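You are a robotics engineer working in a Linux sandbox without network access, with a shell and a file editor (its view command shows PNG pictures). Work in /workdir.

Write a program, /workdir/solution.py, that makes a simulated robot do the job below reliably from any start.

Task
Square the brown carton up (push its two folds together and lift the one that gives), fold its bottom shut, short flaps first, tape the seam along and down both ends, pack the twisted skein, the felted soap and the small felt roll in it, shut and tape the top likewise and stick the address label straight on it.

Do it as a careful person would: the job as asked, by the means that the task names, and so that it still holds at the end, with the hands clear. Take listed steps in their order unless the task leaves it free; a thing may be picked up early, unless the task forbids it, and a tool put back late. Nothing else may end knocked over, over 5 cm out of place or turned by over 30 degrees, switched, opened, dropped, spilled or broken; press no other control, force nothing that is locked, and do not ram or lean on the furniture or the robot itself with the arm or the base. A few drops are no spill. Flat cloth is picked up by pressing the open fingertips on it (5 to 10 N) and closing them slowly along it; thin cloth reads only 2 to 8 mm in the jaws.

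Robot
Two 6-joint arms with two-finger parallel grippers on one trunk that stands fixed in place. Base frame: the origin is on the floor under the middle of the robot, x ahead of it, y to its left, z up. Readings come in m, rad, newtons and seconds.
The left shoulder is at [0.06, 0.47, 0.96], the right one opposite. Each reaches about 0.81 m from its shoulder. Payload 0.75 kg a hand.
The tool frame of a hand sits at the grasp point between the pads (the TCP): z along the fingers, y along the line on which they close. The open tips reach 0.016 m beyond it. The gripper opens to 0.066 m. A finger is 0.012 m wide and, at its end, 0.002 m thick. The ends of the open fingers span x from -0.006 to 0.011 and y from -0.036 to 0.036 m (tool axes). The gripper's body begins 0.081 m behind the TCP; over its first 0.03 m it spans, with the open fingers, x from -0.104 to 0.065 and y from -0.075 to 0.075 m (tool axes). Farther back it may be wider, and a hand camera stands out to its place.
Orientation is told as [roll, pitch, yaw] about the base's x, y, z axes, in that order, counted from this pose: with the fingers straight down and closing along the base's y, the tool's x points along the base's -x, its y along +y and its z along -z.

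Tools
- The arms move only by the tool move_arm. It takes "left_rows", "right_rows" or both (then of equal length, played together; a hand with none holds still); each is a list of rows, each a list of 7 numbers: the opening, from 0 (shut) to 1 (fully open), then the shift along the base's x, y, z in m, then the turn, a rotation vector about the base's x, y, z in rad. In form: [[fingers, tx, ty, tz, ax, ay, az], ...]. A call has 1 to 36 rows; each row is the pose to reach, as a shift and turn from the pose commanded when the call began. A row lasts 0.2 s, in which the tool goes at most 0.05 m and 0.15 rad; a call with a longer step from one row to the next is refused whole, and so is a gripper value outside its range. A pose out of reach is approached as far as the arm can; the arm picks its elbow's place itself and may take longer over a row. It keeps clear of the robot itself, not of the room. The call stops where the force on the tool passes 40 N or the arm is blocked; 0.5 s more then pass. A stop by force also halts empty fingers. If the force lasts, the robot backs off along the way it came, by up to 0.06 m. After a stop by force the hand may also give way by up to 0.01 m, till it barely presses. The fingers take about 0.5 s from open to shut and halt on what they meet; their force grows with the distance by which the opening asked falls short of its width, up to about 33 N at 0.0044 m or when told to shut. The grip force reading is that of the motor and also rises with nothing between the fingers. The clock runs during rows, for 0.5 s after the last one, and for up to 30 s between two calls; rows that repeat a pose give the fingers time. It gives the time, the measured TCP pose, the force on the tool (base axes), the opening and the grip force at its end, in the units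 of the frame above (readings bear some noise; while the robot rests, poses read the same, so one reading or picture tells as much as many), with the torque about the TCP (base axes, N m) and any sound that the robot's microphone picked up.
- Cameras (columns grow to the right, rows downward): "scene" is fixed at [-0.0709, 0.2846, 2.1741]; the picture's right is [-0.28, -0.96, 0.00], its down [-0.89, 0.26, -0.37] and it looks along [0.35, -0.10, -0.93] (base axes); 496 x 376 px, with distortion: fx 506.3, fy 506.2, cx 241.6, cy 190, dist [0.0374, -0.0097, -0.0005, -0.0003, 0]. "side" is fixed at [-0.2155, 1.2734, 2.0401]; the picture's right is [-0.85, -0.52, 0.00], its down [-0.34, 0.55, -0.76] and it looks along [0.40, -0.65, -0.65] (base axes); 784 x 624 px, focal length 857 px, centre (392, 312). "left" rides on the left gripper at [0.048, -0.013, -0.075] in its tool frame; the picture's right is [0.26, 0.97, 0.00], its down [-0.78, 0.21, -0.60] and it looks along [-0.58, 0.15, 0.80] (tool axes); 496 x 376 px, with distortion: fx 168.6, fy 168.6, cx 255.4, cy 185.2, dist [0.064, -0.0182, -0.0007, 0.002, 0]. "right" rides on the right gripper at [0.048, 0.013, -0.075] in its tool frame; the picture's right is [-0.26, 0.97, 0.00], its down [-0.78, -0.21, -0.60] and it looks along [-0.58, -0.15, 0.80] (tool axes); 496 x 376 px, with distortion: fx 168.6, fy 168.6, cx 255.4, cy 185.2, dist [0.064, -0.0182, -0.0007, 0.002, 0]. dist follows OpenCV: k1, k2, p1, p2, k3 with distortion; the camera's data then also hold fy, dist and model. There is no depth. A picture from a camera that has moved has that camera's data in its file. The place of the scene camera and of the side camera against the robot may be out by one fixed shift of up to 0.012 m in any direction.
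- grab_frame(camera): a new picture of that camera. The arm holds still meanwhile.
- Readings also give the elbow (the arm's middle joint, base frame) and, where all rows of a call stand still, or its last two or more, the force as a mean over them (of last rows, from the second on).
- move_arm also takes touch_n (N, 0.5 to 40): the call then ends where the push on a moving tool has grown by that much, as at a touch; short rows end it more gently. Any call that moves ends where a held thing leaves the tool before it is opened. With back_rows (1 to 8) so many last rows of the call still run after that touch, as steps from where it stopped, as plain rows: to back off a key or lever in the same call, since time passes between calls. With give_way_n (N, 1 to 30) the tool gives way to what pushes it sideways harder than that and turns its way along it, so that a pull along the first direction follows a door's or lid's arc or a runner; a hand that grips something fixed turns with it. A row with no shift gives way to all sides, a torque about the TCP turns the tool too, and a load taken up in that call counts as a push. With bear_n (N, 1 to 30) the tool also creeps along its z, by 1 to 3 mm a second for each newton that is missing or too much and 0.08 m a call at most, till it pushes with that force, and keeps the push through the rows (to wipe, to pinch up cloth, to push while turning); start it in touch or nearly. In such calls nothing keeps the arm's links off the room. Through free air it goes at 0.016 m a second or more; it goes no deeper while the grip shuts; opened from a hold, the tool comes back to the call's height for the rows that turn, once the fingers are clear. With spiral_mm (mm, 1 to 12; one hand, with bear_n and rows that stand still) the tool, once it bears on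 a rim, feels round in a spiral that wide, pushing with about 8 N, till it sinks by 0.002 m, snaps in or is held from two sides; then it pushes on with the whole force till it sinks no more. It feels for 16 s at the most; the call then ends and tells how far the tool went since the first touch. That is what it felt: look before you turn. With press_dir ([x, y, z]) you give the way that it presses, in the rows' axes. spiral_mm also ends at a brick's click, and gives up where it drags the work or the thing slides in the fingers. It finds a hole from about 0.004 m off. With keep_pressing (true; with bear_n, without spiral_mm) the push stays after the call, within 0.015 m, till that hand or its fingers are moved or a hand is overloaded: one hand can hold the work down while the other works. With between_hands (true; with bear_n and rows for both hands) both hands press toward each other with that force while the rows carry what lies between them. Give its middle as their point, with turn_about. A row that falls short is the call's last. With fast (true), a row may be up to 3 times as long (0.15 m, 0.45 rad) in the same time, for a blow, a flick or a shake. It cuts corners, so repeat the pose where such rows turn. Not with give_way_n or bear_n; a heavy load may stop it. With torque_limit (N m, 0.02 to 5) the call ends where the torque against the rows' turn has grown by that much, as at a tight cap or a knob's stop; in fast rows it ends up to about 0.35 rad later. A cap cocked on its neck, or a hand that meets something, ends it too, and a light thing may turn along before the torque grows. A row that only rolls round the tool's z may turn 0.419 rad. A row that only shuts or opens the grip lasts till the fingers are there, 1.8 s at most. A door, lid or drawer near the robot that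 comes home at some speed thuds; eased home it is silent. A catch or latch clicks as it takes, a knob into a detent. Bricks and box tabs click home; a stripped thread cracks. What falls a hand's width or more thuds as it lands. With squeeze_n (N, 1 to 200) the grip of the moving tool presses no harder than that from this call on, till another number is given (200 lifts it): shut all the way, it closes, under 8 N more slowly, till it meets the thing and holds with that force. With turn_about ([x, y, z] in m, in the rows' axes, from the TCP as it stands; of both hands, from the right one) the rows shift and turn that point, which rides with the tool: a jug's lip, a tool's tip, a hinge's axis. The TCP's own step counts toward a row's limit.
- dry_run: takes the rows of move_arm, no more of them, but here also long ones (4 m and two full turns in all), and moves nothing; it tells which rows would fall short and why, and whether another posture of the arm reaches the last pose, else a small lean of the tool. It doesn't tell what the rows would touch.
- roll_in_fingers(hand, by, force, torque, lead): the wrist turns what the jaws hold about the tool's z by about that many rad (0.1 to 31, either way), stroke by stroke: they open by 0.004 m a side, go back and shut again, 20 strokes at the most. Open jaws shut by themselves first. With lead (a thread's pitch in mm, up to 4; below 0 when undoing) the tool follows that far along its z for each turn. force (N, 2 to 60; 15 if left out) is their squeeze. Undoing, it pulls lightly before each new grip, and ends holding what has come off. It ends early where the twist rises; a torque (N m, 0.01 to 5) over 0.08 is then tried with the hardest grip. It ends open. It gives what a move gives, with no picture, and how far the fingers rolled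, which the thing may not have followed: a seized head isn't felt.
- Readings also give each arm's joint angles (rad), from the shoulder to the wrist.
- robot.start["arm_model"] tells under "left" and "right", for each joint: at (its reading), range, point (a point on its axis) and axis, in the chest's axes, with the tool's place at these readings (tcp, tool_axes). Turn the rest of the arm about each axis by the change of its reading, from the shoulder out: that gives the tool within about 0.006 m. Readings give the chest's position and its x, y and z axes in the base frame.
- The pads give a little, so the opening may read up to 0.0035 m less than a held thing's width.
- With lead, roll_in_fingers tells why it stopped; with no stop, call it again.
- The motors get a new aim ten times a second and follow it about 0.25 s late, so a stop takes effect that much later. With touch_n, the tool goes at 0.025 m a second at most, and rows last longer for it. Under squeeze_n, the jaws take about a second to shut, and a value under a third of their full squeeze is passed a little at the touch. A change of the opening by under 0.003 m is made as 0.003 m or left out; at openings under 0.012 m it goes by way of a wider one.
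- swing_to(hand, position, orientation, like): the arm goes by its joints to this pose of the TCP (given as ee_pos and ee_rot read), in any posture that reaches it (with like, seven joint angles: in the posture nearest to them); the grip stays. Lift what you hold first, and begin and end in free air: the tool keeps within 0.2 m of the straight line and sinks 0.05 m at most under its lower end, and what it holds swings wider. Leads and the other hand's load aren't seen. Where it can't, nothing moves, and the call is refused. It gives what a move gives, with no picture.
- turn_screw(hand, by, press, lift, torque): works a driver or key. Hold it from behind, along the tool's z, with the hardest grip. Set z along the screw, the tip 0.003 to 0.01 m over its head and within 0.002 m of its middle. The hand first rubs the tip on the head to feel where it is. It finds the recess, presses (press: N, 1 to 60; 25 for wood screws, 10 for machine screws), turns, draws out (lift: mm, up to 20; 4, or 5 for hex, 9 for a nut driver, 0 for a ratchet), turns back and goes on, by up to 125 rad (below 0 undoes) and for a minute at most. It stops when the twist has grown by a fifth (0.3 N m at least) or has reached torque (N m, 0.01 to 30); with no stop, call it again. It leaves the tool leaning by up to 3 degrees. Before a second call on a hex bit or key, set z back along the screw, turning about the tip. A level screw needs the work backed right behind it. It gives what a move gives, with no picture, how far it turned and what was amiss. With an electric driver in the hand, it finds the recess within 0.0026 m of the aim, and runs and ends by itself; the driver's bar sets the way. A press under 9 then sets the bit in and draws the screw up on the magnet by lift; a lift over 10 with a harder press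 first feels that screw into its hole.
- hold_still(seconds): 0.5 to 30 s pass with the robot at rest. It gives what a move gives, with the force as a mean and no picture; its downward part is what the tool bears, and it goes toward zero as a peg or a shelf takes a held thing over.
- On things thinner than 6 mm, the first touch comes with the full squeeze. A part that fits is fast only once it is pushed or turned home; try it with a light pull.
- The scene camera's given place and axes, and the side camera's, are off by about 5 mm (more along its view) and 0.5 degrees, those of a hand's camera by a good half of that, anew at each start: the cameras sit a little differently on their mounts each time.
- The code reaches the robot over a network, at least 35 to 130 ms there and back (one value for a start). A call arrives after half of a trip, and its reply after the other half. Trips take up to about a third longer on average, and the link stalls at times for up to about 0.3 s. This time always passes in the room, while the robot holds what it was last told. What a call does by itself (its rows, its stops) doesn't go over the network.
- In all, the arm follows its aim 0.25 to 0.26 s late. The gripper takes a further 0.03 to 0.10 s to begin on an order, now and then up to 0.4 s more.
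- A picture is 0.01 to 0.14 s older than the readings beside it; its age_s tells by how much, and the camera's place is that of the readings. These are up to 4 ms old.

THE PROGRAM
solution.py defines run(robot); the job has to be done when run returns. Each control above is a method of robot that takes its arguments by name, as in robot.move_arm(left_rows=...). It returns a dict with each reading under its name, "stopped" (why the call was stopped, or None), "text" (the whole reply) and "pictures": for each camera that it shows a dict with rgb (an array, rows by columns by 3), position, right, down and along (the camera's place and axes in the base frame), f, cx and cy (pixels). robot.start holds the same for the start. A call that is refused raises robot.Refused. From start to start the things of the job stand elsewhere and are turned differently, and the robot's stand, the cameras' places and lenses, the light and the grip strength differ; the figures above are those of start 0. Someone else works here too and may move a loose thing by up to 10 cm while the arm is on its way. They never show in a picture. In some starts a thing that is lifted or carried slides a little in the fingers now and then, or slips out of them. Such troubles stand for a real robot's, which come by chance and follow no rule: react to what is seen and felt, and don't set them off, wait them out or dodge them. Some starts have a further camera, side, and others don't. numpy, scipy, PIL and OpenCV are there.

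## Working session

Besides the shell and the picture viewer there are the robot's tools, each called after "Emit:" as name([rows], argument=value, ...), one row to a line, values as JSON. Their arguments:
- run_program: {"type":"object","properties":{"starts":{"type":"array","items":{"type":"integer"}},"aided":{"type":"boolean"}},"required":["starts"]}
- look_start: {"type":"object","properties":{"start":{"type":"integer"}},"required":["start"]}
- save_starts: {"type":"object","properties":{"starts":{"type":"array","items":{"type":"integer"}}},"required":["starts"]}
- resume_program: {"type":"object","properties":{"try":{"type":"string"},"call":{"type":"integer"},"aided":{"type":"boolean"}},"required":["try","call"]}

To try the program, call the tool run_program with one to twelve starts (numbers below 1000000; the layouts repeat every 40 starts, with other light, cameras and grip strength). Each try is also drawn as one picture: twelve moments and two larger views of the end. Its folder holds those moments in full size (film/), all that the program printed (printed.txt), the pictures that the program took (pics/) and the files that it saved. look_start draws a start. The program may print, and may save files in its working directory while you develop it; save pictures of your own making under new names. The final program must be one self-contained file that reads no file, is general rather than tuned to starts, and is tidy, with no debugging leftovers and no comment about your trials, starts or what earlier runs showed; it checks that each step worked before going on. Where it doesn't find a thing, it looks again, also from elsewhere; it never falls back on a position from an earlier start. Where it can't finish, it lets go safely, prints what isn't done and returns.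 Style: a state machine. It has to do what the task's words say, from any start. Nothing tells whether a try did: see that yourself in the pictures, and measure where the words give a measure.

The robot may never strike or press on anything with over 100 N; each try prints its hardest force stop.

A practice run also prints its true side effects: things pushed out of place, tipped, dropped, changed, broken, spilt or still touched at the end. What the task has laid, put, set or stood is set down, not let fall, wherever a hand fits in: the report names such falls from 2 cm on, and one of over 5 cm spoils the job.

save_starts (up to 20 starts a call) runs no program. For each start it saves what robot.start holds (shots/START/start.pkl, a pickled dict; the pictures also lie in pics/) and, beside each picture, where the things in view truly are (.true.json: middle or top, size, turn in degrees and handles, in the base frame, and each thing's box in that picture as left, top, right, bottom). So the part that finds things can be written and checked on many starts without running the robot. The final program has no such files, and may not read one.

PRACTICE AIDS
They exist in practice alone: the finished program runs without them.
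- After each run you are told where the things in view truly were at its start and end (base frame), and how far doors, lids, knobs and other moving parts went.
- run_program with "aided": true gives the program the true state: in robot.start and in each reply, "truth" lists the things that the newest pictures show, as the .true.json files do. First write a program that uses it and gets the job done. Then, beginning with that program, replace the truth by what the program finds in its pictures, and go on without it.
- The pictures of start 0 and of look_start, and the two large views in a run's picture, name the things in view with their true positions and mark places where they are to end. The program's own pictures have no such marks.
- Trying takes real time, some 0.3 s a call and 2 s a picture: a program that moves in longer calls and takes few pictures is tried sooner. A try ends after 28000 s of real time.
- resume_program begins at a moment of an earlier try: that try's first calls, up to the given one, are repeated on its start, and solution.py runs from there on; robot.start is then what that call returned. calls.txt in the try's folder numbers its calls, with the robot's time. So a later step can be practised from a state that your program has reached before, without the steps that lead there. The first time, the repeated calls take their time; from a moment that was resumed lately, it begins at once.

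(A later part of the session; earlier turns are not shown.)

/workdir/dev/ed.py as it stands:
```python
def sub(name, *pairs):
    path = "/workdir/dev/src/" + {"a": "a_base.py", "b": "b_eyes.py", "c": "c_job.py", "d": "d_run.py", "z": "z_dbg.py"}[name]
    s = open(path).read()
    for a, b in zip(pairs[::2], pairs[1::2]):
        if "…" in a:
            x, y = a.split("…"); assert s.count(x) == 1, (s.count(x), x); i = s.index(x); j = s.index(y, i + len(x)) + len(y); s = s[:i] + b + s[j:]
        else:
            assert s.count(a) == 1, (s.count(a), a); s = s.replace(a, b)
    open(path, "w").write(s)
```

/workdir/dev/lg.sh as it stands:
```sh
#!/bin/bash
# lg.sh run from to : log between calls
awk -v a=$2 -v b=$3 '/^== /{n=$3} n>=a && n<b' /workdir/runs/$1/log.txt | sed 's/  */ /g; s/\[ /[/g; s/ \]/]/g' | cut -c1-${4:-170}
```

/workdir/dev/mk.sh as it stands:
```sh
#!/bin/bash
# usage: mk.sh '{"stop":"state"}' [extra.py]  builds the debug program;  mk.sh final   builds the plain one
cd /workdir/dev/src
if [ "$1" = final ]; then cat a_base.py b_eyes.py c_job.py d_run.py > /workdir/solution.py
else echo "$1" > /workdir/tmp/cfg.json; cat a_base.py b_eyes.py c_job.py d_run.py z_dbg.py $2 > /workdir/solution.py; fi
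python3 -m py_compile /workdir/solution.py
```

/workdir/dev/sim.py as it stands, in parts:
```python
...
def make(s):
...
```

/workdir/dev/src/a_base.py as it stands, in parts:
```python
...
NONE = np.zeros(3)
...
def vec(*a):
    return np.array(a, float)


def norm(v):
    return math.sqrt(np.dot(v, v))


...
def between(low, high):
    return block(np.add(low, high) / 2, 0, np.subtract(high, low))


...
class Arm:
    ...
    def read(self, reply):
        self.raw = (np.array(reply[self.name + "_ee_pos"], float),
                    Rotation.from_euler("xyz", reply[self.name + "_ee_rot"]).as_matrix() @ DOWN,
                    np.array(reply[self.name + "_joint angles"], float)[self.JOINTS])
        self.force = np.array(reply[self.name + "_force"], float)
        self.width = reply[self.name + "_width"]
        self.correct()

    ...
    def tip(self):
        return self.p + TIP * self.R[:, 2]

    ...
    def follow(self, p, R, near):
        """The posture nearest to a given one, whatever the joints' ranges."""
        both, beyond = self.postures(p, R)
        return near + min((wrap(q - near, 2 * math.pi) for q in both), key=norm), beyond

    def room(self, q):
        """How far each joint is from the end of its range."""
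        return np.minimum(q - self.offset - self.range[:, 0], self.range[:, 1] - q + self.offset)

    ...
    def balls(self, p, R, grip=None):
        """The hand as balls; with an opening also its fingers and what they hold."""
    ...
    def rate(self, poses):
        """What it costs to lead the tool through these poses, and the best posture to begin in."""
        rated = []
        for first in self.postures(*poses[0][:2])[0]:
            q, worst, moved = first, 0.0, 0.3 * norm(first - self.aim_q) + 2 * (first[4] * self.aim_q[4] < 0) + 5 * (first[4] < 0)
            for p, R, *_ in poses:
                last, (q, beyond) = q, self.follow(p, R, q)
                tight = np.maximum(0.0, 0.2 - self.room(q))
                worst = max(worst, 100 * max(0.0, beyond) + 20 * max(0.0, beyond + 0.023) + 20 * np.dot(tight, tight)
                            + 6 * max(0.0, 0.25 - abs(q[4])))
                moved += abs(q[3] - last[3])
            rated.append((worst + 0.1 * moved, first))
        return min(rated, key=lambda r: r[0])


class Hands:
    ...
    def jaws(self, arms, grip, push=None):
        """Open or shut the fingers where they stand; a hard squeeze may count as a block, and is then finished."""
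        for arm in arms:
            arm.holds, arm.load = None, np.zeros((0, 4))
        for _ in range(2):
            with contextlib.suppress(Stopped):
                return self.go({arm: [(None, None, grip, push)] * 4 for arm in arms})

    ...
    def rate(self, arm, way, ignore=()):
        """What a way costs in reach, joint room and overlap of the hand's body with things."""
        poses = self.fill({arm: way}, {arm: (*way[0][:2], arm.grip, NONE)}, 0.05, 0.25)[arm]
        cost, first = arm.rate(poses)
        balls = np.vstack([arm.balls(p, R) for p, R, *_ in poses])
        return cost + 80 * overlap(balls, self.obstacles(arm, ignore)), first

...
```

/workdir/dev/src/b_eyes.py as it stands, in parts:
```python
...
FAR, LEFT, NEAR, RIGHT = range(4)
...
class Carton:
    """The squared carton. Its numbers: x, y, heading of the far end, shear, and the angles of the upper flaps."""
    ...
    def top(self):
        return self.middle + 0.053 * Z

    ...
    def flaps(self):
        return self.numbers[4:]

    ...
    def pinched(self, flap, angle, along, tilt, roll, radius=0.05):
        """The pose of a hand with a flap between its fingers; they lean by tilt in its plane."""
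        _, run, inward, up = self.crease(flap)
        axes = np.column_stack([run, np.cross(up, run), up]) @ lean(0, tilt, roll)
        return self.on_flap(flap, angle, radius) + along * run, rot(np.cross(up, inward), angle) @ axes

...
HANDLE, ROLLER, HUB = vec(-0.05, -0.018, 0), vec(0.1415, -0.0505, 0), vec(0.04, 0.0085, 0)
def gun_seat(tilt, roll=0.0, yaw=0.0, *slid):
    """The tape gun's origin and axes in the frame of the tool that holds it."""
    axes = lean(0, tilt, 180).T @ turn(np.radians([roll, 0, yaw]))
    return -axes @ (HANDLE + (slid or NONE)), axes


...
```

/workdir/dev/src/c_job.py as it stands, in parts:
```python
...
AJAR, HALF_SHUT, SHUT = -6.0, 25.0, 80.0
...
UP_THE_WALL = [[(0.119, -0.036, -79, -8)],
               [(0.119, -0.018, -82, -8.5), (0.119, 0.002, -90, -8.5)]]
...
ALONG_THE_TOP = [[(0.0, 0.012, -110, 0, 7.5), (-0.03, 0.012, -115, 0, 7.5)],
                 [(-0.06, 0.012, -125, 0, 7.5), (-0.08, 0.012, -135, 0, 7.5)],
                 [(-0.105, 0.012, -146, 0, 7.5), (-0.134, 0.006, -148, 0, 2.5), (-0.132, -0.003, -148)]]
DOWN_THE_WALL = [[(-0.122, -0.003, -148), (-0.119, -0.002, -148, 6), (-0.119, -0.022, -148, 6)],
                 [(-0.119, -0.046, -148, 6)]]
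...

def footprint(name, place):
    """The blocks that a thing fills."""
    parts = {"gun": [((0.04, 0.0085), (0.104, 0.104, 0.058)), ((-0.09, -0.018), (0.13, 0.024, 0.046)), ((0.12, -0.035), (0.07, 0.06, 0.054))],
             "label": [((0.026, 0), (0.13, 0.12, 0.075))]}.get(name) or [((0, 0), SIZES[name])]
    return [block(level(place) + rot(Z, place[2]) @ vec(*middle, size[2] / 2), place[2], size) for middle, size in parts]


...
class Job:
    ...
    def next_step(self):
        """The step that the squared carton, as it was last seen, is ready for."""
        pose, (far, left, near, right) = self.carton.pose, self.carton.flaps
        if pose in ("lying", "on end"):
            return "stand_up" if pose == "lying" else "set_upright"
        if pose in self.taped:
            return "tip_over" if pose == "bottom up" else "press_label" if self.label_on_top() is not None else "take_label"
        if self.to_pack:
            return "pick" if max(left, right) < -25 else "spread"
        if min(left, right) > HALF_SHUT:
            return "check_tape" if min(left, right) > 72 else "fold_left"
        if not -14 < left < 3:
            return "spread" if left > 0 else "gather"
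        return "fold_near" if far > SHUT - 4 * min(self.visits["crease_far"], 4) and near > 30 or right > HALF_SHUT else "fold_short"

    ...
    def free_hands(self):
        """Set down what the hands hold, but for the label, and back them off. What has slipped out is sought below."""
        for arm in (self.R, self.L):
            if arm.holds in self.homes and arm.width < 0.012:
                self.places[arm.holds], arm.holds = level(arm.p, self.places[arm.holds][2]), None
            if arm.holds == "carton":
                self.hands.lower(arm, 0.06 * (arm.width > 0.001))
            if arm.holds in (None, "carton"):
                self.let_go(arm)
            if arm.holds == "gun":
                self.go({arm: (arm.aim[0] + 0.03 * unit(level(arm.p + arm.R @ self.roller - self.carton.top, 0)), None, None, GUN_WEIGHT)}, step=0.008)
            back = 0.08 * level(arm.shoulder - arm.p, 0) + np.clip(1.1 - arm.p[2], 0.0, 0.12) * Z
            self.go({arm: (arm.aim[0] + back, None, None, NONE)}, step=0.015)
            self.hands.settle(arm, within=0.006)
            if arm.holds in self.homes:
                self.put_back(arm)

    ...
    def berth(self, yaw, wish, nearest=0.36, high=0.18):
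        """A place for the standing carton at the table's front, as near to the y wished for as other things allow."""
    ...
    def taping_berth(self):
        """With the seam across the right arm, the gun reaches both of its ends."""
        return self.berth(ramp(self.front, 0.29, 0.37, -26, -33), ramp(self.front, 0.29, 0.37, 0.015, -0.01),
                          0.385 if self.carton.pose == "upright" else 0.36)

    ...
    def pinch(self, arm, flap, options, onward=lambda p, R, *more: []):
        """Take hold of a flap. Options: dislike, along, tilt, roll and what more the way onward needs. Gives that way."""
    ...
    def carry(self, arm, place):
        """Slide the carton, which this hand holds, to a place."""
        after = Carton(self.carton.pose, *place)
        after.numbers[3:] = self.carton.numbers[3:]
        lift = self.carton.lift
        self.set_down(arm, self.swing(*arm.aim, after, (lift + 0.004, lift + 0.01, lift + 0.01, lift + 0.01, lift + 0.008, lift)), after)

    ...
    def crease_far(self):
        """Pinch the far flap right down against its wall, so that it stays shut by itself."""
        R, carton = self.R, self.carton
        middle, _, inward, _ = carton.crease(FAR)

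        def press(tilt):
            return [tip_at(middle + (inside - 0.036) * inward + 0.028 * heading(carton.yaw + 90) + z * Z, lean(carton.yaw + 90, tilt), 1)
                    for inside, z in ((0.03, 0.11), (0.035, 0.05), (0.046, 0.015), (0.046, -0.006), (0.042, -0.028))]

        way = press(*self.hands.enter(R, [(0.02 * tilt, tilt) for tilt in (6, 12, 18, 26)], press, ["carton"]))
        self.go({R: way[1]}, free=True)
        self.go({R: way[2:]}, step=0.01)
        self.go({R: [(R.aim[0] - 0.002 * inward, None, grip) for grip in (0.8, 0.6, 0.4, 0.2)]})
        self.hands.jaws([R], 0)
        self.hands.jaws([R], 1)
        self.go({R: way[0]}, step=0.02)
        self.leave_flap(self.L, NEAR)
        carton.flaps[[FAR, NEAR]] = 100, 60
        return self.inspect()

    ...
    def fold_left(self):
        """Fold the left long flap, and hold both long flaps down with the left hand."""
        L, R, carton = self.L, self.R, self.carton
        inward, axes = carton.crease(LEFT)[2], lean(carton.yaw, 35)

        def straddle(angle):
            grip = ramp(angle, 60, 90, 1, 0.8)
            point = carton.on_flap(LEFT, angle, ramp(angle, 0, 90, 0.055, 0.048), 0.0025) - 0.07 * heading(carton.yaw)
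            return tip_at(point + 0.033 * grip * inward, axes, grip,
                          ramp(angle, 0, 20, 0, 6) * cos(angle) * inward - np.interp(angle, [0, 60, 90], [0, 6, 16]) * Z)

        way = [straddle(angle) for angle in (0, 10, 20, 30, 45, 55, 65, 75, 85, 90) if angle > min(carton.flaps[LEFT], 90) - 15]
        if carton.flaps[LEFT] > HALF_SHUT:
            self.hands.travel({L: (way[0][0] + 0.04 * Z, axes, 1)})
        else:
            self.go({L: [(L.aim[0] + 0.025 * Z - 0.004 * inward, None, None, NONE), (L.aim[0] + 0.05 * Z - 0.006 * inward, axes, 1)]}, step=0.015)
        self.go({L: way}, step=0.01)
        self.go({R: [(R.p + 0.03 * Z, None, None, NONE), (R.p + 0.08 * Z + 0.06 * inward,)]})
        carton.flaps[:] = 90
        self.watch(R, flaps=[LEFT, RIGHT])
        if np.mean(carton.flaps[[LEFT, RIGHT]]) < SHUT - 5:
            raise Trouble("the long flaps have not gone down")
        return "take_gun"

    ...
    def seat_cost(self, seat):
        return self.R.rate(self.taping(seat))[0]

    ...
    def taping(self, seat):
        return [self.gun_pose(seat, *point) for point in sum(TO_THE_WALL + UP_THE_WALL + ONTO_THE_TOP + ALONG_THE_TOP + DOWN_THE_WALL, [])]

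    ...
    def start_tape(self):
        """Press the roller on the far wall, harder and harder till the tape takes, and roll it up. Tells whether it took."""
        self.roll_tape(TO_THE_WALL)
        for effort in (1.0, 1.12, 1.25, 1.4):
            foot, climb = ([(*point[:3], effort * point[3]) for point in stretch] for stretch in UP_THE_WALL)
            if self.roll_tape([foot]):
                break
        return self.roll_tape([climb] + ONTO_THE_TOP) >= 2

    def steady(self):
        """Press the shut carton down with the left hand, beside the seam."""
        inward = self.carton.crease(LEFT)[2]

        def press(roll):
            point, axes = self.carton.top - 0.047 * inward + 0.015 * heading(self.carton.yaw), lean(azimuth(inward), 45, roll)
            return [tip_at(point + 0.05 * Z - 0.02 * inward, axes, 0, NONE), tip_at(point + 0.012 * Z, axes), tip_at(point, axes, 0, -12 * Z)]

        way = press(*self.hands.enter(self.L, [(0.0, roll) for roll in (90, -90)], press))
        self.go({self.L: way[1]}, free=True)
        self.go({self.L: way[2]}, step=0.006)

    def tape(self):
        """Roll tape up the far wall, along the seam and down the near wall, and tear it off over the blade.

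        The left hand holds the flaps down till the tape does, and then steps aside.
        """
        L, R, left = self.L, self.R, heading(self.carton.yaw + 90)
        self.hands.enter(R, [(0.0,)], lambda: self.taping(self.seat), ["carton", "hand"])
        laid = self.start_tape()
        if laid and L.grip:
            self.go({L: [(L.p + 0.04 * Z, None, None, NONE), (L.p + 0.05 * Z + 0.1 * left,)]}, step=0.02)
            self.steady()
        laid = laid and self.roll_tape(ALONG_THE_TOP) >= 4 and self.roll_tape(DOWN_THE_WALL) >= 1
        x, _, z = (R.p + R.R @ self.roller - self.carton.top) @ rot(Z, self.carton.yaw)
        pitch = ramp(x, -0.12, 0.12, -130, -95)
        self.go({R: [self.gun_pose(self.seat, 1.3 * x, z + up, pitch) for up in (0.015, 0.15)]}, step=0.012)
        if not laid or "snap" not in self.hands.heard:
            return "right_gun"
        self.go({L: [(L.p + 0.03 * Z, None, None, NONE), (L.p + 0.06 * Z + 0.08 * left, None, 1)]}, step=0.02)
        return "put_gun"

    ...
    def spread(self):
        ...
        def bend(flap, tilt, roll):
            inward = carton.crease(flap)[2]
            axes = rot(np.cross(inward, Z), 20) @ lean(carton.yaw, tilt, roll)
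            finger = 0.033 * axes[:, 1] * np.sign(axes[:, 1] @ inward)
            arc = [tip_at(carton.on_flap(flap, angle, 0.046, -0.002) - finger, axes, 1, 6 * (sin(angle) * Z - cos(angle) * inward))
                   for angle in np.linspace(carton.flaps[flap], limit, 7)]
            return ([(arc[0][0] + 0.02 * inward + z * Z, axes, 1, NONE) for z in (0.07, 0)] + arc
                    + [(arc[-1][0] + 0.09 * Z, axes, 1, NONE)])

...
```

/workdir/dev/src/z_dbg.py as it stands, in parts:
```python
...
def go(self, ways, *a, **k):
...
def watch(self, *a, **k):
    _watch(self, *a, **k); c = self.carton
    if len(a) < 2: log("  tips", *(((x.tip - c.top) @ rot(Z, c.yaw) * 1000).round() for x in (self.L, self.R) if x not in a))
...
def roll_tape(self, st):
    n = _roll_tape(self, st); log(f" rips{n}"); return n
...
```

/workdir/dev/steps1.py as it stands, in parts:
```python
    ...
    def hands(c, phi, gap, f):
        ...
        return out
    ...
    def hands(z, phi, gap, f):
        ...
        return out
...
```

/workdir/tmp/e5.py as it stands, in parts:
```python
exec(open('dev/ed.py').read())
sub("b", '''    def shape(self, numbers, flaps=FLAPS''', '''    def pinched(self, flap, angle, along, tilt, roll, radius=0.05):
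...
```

```bash
cd /workdir; cat > tmp/p1.py <<'E'
exec(open('/workdir/dev/sim.py').read())
job=make(4)
job.solid['gun']=[]; job.places['gun']=vec(0.5,-0.4,0)
plat=[between((-0.5,-0.7,0),(0.185,0.7,0.833))]
def clear(balls):
    m,a,h=plat[0]; out=np.abs(balls[:,:3]-m)-h
    return (np.linalg.norm(np.maximum(out,0),axis=1)+np.minimum(out.max(axis=1),0)-balls[:,3]).min()
print(sorted(round(make(s).front,2) for s in range(40)))
for pose in ("bottom up","upright"):
  for front,dy in ((0.25,0),(0.25,0.05),(0.33,0),(0.33,0.05),(0.37,0),(0.37,0.05)):
    job.front=front; job.carton=Carton(pose,0,0,0); b=job.taping_berth()+vec(0,dy,0); job.carton=Carton(pose,*b); out=[]
    for pitch,depth in ((-148,-0.046),(-155,-0.04),(-162,-0.04)):
        ALONG_THE_TOP[2]=[(-0.105, 0.012, -146, 0, 7.5), (-0.134, 0.006, (pitch-148)/2, 0, 2.5), (-0.132, -0.003, pitch)]
        DOWN_THE_WALL[:]=[[(-0.119,-0.002,pitch),(-0.119,depth,pitch)]]
        costs={t:job.seat_cost(gun_seat(t)) for t in range(20,46,5)}; t=min(costs,key=costs.get); seat=gun_seat(t)
        job.R.load=np.array([(*(seat[0] + seat[1] @ part), radius) for part, radius in ((HUB, 0.058), (ROLLER - 0.02 * X, 0.035), (HANDLE - 0.09 * X, 0.018))])
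        way=job.taping(seat); q=job.R.rate(way)[1]; qs=[]
        for p,R,*_ in way: q,_=job.R.follow(p,R,q); qs.append(q)
        qs=np.array(qs); c=min(clear(job.R.balls(p,R,0.3)) for p,R,*_ in way)
        out.append(f"t{t} c{costs[t]:.1f} q5 {np.abs(qs[:,4]).min():.2f} room {min(job.R.room(q).min() for q in qs):.2f} clr {c*1000:.0f}")
    print(pose[0],front,b.round(2),' | '.join(out))
E
python3 tmp/p1.py
```

```text
[0.2, 0.23, 0.23, 0.23, 0.24, 0.25, 0.25, 0.25, 0.25, 0.25, 0.25, 0.25, 0.25, 0.25, 0.27, 0.27, 0.28, 0.28, 0.28, 0.28, 0.28, 0.29, 0.3, 0.3, 0.3, 0.3, 0.3, 0.3, 0.3, 0.3, 0.32, 0.33, 0.33, 0.34, 0.34, 0.34, 0.35, 0.35, 0.35, 0.35]
b 0.25 [  0.36   0.02 -26.  ] t45 c0.3 q5 0.76 room 0.48 clr 35 | t40 c0.3 q5 0.62 room 0.46 clr 37 | t40 c0.3 q5 0.62 room 0.36 clr 35
b 0.25 [  0.36   0.07 -26.  ] t30 c0.4 q5 0.41 room 0.45 clr 35 | t30 c0.4 q5 0.41 room 0.37 clr 37 | t25 c0.4 q5 0.27 room 0.34 clr 35
b 0.33 [  0.42   0.   -29.5 ] t35 c0.4 q5 0.49 room 0.58 clr 87 | t35 c0.4 q5 0.49 room 0.51 clr 87 | t35 c0.4 q5 0.49 room 0.42 clr 71
b 0.33 [  0.42   0.05 -29.5 ] t30 c0.4 q5 0.43 room 0.44 clr 87 | t30 c0.4 q5 0.43 room 0.36 clr 87 | t25 c0.4 q5 0.28 room 0.33 clr 67
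b 0.37 [  0.46  -0.01 -33.  ] t30 c0.4 q5 0.37 room 0.58 clr 119 | t30 c0.4 q5 0.37 room 0.51 clr 98 | t30 c0.4 q5 0.37 room 0.42 clr 69
b 0.37 [  0.46   0.04 -33.  ] t25 c0.4 q5 0.31 room 0.44 clr 115 | t25 c0.4 q5 0.31 room 0.36 clr 94 | t25 c0.4 q5 0.31 room 0.28 clr 67
u 0.25 [  0.38   0.02 -26.  ] t45 c0.3 q5 0.56 room 0.41 clr 24 | t45 c0.3 q5 0.56 room 0.32 clr 18 | t45 c0.3 q5 0.56 room 0.20 clr 6
u 0.25 [  0.38   0.07 -26.  ] t35 c0.4 q5 0.37 room 0.32 clr 24 | t35 c0.4 q5 0.37 room 0.23 clr 18 | t30 c0.6 q5 0.22 room 0.18 clr -0
u 0.33 [  0.42   0.   -29.5 ] t45 c0.3 q5 0.57 room 0.39 clr 48 | t45 c0.3 q5 0.57 room 0.29 clr 36 | t45 c0.3 q5 0.57 room 0.18 clr 6
u 0.33 [  0.42   0.05 -29.5 ] t35 c0.4 q5 0.38 room 0.30 clr 48 | t35 c0.5 q5 0.38 room 0.20 clr 31 | t30 c0.5 q5 0.23 room 0.15 clr -0
u 0.37 [  0.46  -0.01 -33.  ] t40 c0.4 q5 0.45 room 0.39 clr 57 | t40 c0.4 q5 0.45 room 0.30 clr 34 | t40 c0.4 q5 0.45 room 0.20 clr 4
u 0.37 [  0.46   0.04 -33.  ] t30 c0.4 q5 0.26 room 0.29 clr 49 | t30 c0.5 q5 0.26 room 0.20 clr 28 | t30 c0.8 q5 0.26 room 0.10 clr -0
```

```bash
cd /workdir; for s in 8 9 11 12 13 14; do awk '/^== /{f=($2=="crease_far")} f&&/jaws/&&!/w0.06/' runs/115_start$s/log.txt | sed 's/  */ /g'; done; dev/lg.sh 115_start14 433 456 170 | grep "FIT\|fold_left\|tips"
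```

```text
 [103 184s jaws:392] r [ 0.43 -0.078 0.881] e[2 0 1] r1 F[-2 -4 5] w0.0064
 [132 251s jaws:392] r [ 0.411 -0.075 0.881] e[2 1 1] r1 F[-1 -2 2] w0.0058
 [397 726s jaws:392] r [ 0.407 -0.077 0.81 ] e[1 1 0] r0 F[-5 -8 4] w0.0064
 [105 192s jaws:392] r [ 0.44 -0.078 0.881] e[ 1 -1 1] r1 F[-2 -3 2] w0.0061
 [115 206s jaws:392] r [ 0.409 -0.075 0.881] e[2 0 1] r1 F[-5 -7 3] w0.0061
 [363 656s jaws:392] r [ 0.413 -0.075 0.812] e[1 0 1] r0 F[1 1 5] w0.0063
 [116 204s jaws:392] r [ 0.441 -0.064 0.88 ] e[3 1 0] r0 F[-6 -9 5] w0.007
 [143 261s jaws:392] r [ 0.411 -0.044 0.882] e[1 2 2] r1 F[1 2 8] w0.0054
 [403 740s jaws:392] r [ 0.412 -0.047 0.811] e[-1 0 1] r1 F[4 4 1] w0.0061
 FIT 439 upr 0.386 0.063 -26 sh4 q0.80 3,-2,-0@100/102 1,-1,-0@-6/-6 2,-2,-0@101/102 3,-3,-0@82/91
 tips [-55. 64. -12.] [-38. -54. -23.]
== fold_left 439
 [440 798s fold_left:1633] l [0.365 0.15 0.88] e[0 -2 -1] r0 F[0 0 -5] w0.066
 [441 803s fold_left:1634] l [0.311 0.092 0.846] e[-6 -2 1] r1 F[-5 0 26] w0.0524
 [442 806s fold_left:1635] r [0.299 -0.022 0.9] e[-3 1 -1] r0 F[4 6 -3] w0.066
 FIT 446 upr 0.385 0.064 -27 sh3 q0.78 1,-3,-0@81/102 3,-2,-0@54/90 3,0,-0@91/92 0,-1,-0@91/91
 tips [-78. -9. 1.]
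 FIT 456 upr 0.385 0.063 -26 sh3 q0.91 2,-2,-0@89/102 2,-1,-0@54/53 3,-0,-0@92/89 1,-1,-0@54/53
```

```bash
cd /workdir; for s in 8 9 11 12 13 14; do awk '/^== /{f=($2=="fold_left")} f&&/tips|FIT/' runs/115_start$s/log.txt | sed 's/  */ /g; s/-\?[0-9]*,-\?[0-9]*,-\?[0-9]*@//g' | paste - -; done
python3 - <<'E'
exec(open('dev/ed.py').read())
sub("a", "+ 6 * max(0.0, 0.25 - abs(q[4])))", "+ np.interp(abs(q[4]), [0, 0.25, 0.5], [1.7, 0.2, 0]))")
sub("c", '''                 [(-0.105, 0.012, -146, 0, 7.5), (-0.134, 0.006, -148, 0, 2.5), (-0.132, -0.003, -148)]]…                 [(-0.119, -0.046, -148, 6)]]
''', '''                 [(-0.105, 0.012, -146, 0, 7.5), (-0.134, 0.006, -152, 0, 2.5), (-0.132, -0.002, -155)]]
DOWN_THE_WALL = [[(-0.122, -0.002, -155), (-0.119, 0.0, -155, 7), (-0.119, -0.004, -155, 7)],
                 [(-0.119, -0.021, -155, 7)],
                 [(-0.119, -0.041, -155, 7)]]
EFFORTS = 1.0, 1.12, 1.25, 1.4
''',
'''def footprint(name''', '''def harder(stretches, effort):
    return [[(*point[:3], *(effort * push for push in point[3:])) for point in stretch] for stretch in stretches]


def footprint(name''',
'''        for effort in (1.0, 1.12, 1.25, 1.4):
            foot, climb = ([(*point[:3], effort * point[3]) for point in stretch] for stretch in UP_THE_WALL)
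''', '''        for effort in EFFORTS:
            foot, climb = harder(UP_THE_WALL, effort)
''',
'''    def steady(self):''', '''    def end_tape(self):
        """Roll down the near wall, and again harder till the tape takes there too."""
        return any(self.roll_tape(harder(DOWN_THE_WALL, effort)) >= 2 for effort in EFFORTS)

    def steady(self):''',
"self.roll_tape(DOWN_THE_WALL) >= 1", "self.end_tape()",
'''        if not laid or "snap" not in self.hands.heard:''', '''        if not laid and self.visits["tape"] % 2:''',
'''            if arm.holds in (None, "carton"):
''', '''            if arm.holds == "carton" or not arm.holds and arm.width > 0.001:
''',
'''        if not -14 < left < 3:''', '''        if not -14 < left < (3 if pose == "upright" else 14):''',
'''                    + [(arc[-1][0] + 0.09 * Z, axes, 1, NONE)])''', '''                    + [(arc[1][0] + 0.008 * inward + z * Z, axes, 1, NONE) for z in (0.005, 0.07)])''',
'''        start, after = self.carton.numbers[:4], Carton(…        after.flaps[:] = self.carton.flaps
''', '''        after, grasps = Carton(self.carton.pose, *self.berth(-80, 0.02)), {}

        def onward(flap, *grasp):
            stages = [Carton(after.pose, *numbers) for numbers in np.linspace(self.carton.numbers[:4], after.numbers[:4], 5)]
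            return [stage.pinched(flap, 0, *grasp) for stage in stages] + [after.pinched(flap, 8, *grasp)]

        for arm, flap, side in ((self.L, NEAR, -1), (self.R, FAR, 1)):
            options = [(0.02 * abs(tilt - 10), *grasp, flap, *grasp) for tilt in (-10, 0, 10, 20, 30, 42)
                       for grasp in [(0.025 * side, tilt * side, 90 - 90 * side)]]
            _, *grasps[arm] = self.pinch(arm, flap, options, lambda p, R, *grasp: onward(*grasp))
            if arm is self.L and self.carton.yaw > -32:
                self.carry(arm, after.numbers[:3])
                self.watch(self.R)
        ways = {arm: onward(*grasp) for arm, grasp in grasps.items()}
        after.flaps[:] = self.carton.flaps
''',
'''        self.go({R: [(R.aim[0] - 0.002 * inward, None, grip) for grip in (0.8, 0.6, 0.4, 0.2)]})
        self.hands.jaws([R], 0)
''', '''        self.go({R: [(R.aim[0] - 0.002 * inward, None, grip) for grip in (0.8, 0.6, 0.4)]})
        self.hands.jaws([R], 0.24 if self.visits["crease_far"] == 1 else 0)
''',
'"""Pinch the far flap right down against its wall,', '"""Pinch the far flap well down toward its wall,',
'''        if np.mean(carton.flaps[[LEFT, RIGHT]]) < SHUT - 5:''', '''        if min(carton.flaps[[LEFT, RIGHT]]) < 40 or L.tip[2] > carton.top[2] + 0.009:''')
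E
```

```text
 FIT 146 bot 0.408 -0.003 -29 sh-4 q0.81 90/103 90/90 90/90 90/90	 tips [-75. -7. -1.]
 FIT 187 bot 0.360 0.006 -25 sh-4 q0.78 90/97 90/90 90/90 90/90	 tips [-70. -9. 0.]
 FIT 440 upr 0.387 0.015 -26 sh3 q0.79 90/103 90/90 90/90 90/90	 tips [-78. -8. 1.]
 FIT 148 bot 0.413 0.001 -30 sh-3 q0.79 90/95 90/90 90/90 90/90	 tips [-71. -7. -0.]
 FIT 158 bot 0.375 0.005 -27 sh-3 q0.80 90/103 90/90 90/91 90/90	 tips [-74. -9. -1.]
 FIT 406 upr 0.390 0.014 -27 sh2 q0.82 90/103 90/90 90/90 90/90	 tips [-78. -8. -0.]
 FIT 159 bot 0.406 0.049 -30 sh-4 q0.84 90/103 90/91 90/93 90/90	 tips [-70. -7. 1.]
 FIT 189 bot 0.366 0.057 -26 sh-4 q0.80 90/96 90/90 90/90 90/90	 tips [-69. -9. 0.]
 FIT 446 upr 0.385 0.064 -27 sh3 q0.78 81/102 54/90 91/92 91/91	 tips [-78. -9. 1.]
 FIT 463 upr 0.385 0.063 -26 sh2 q0.82 90/102 90/90 90/90 90/90	 tips [-79. -9. 2.]
```

```bash
cd /workdir; dev/mk.sh '{"max":7,"lines":2}'
```

```text
(no output)
```

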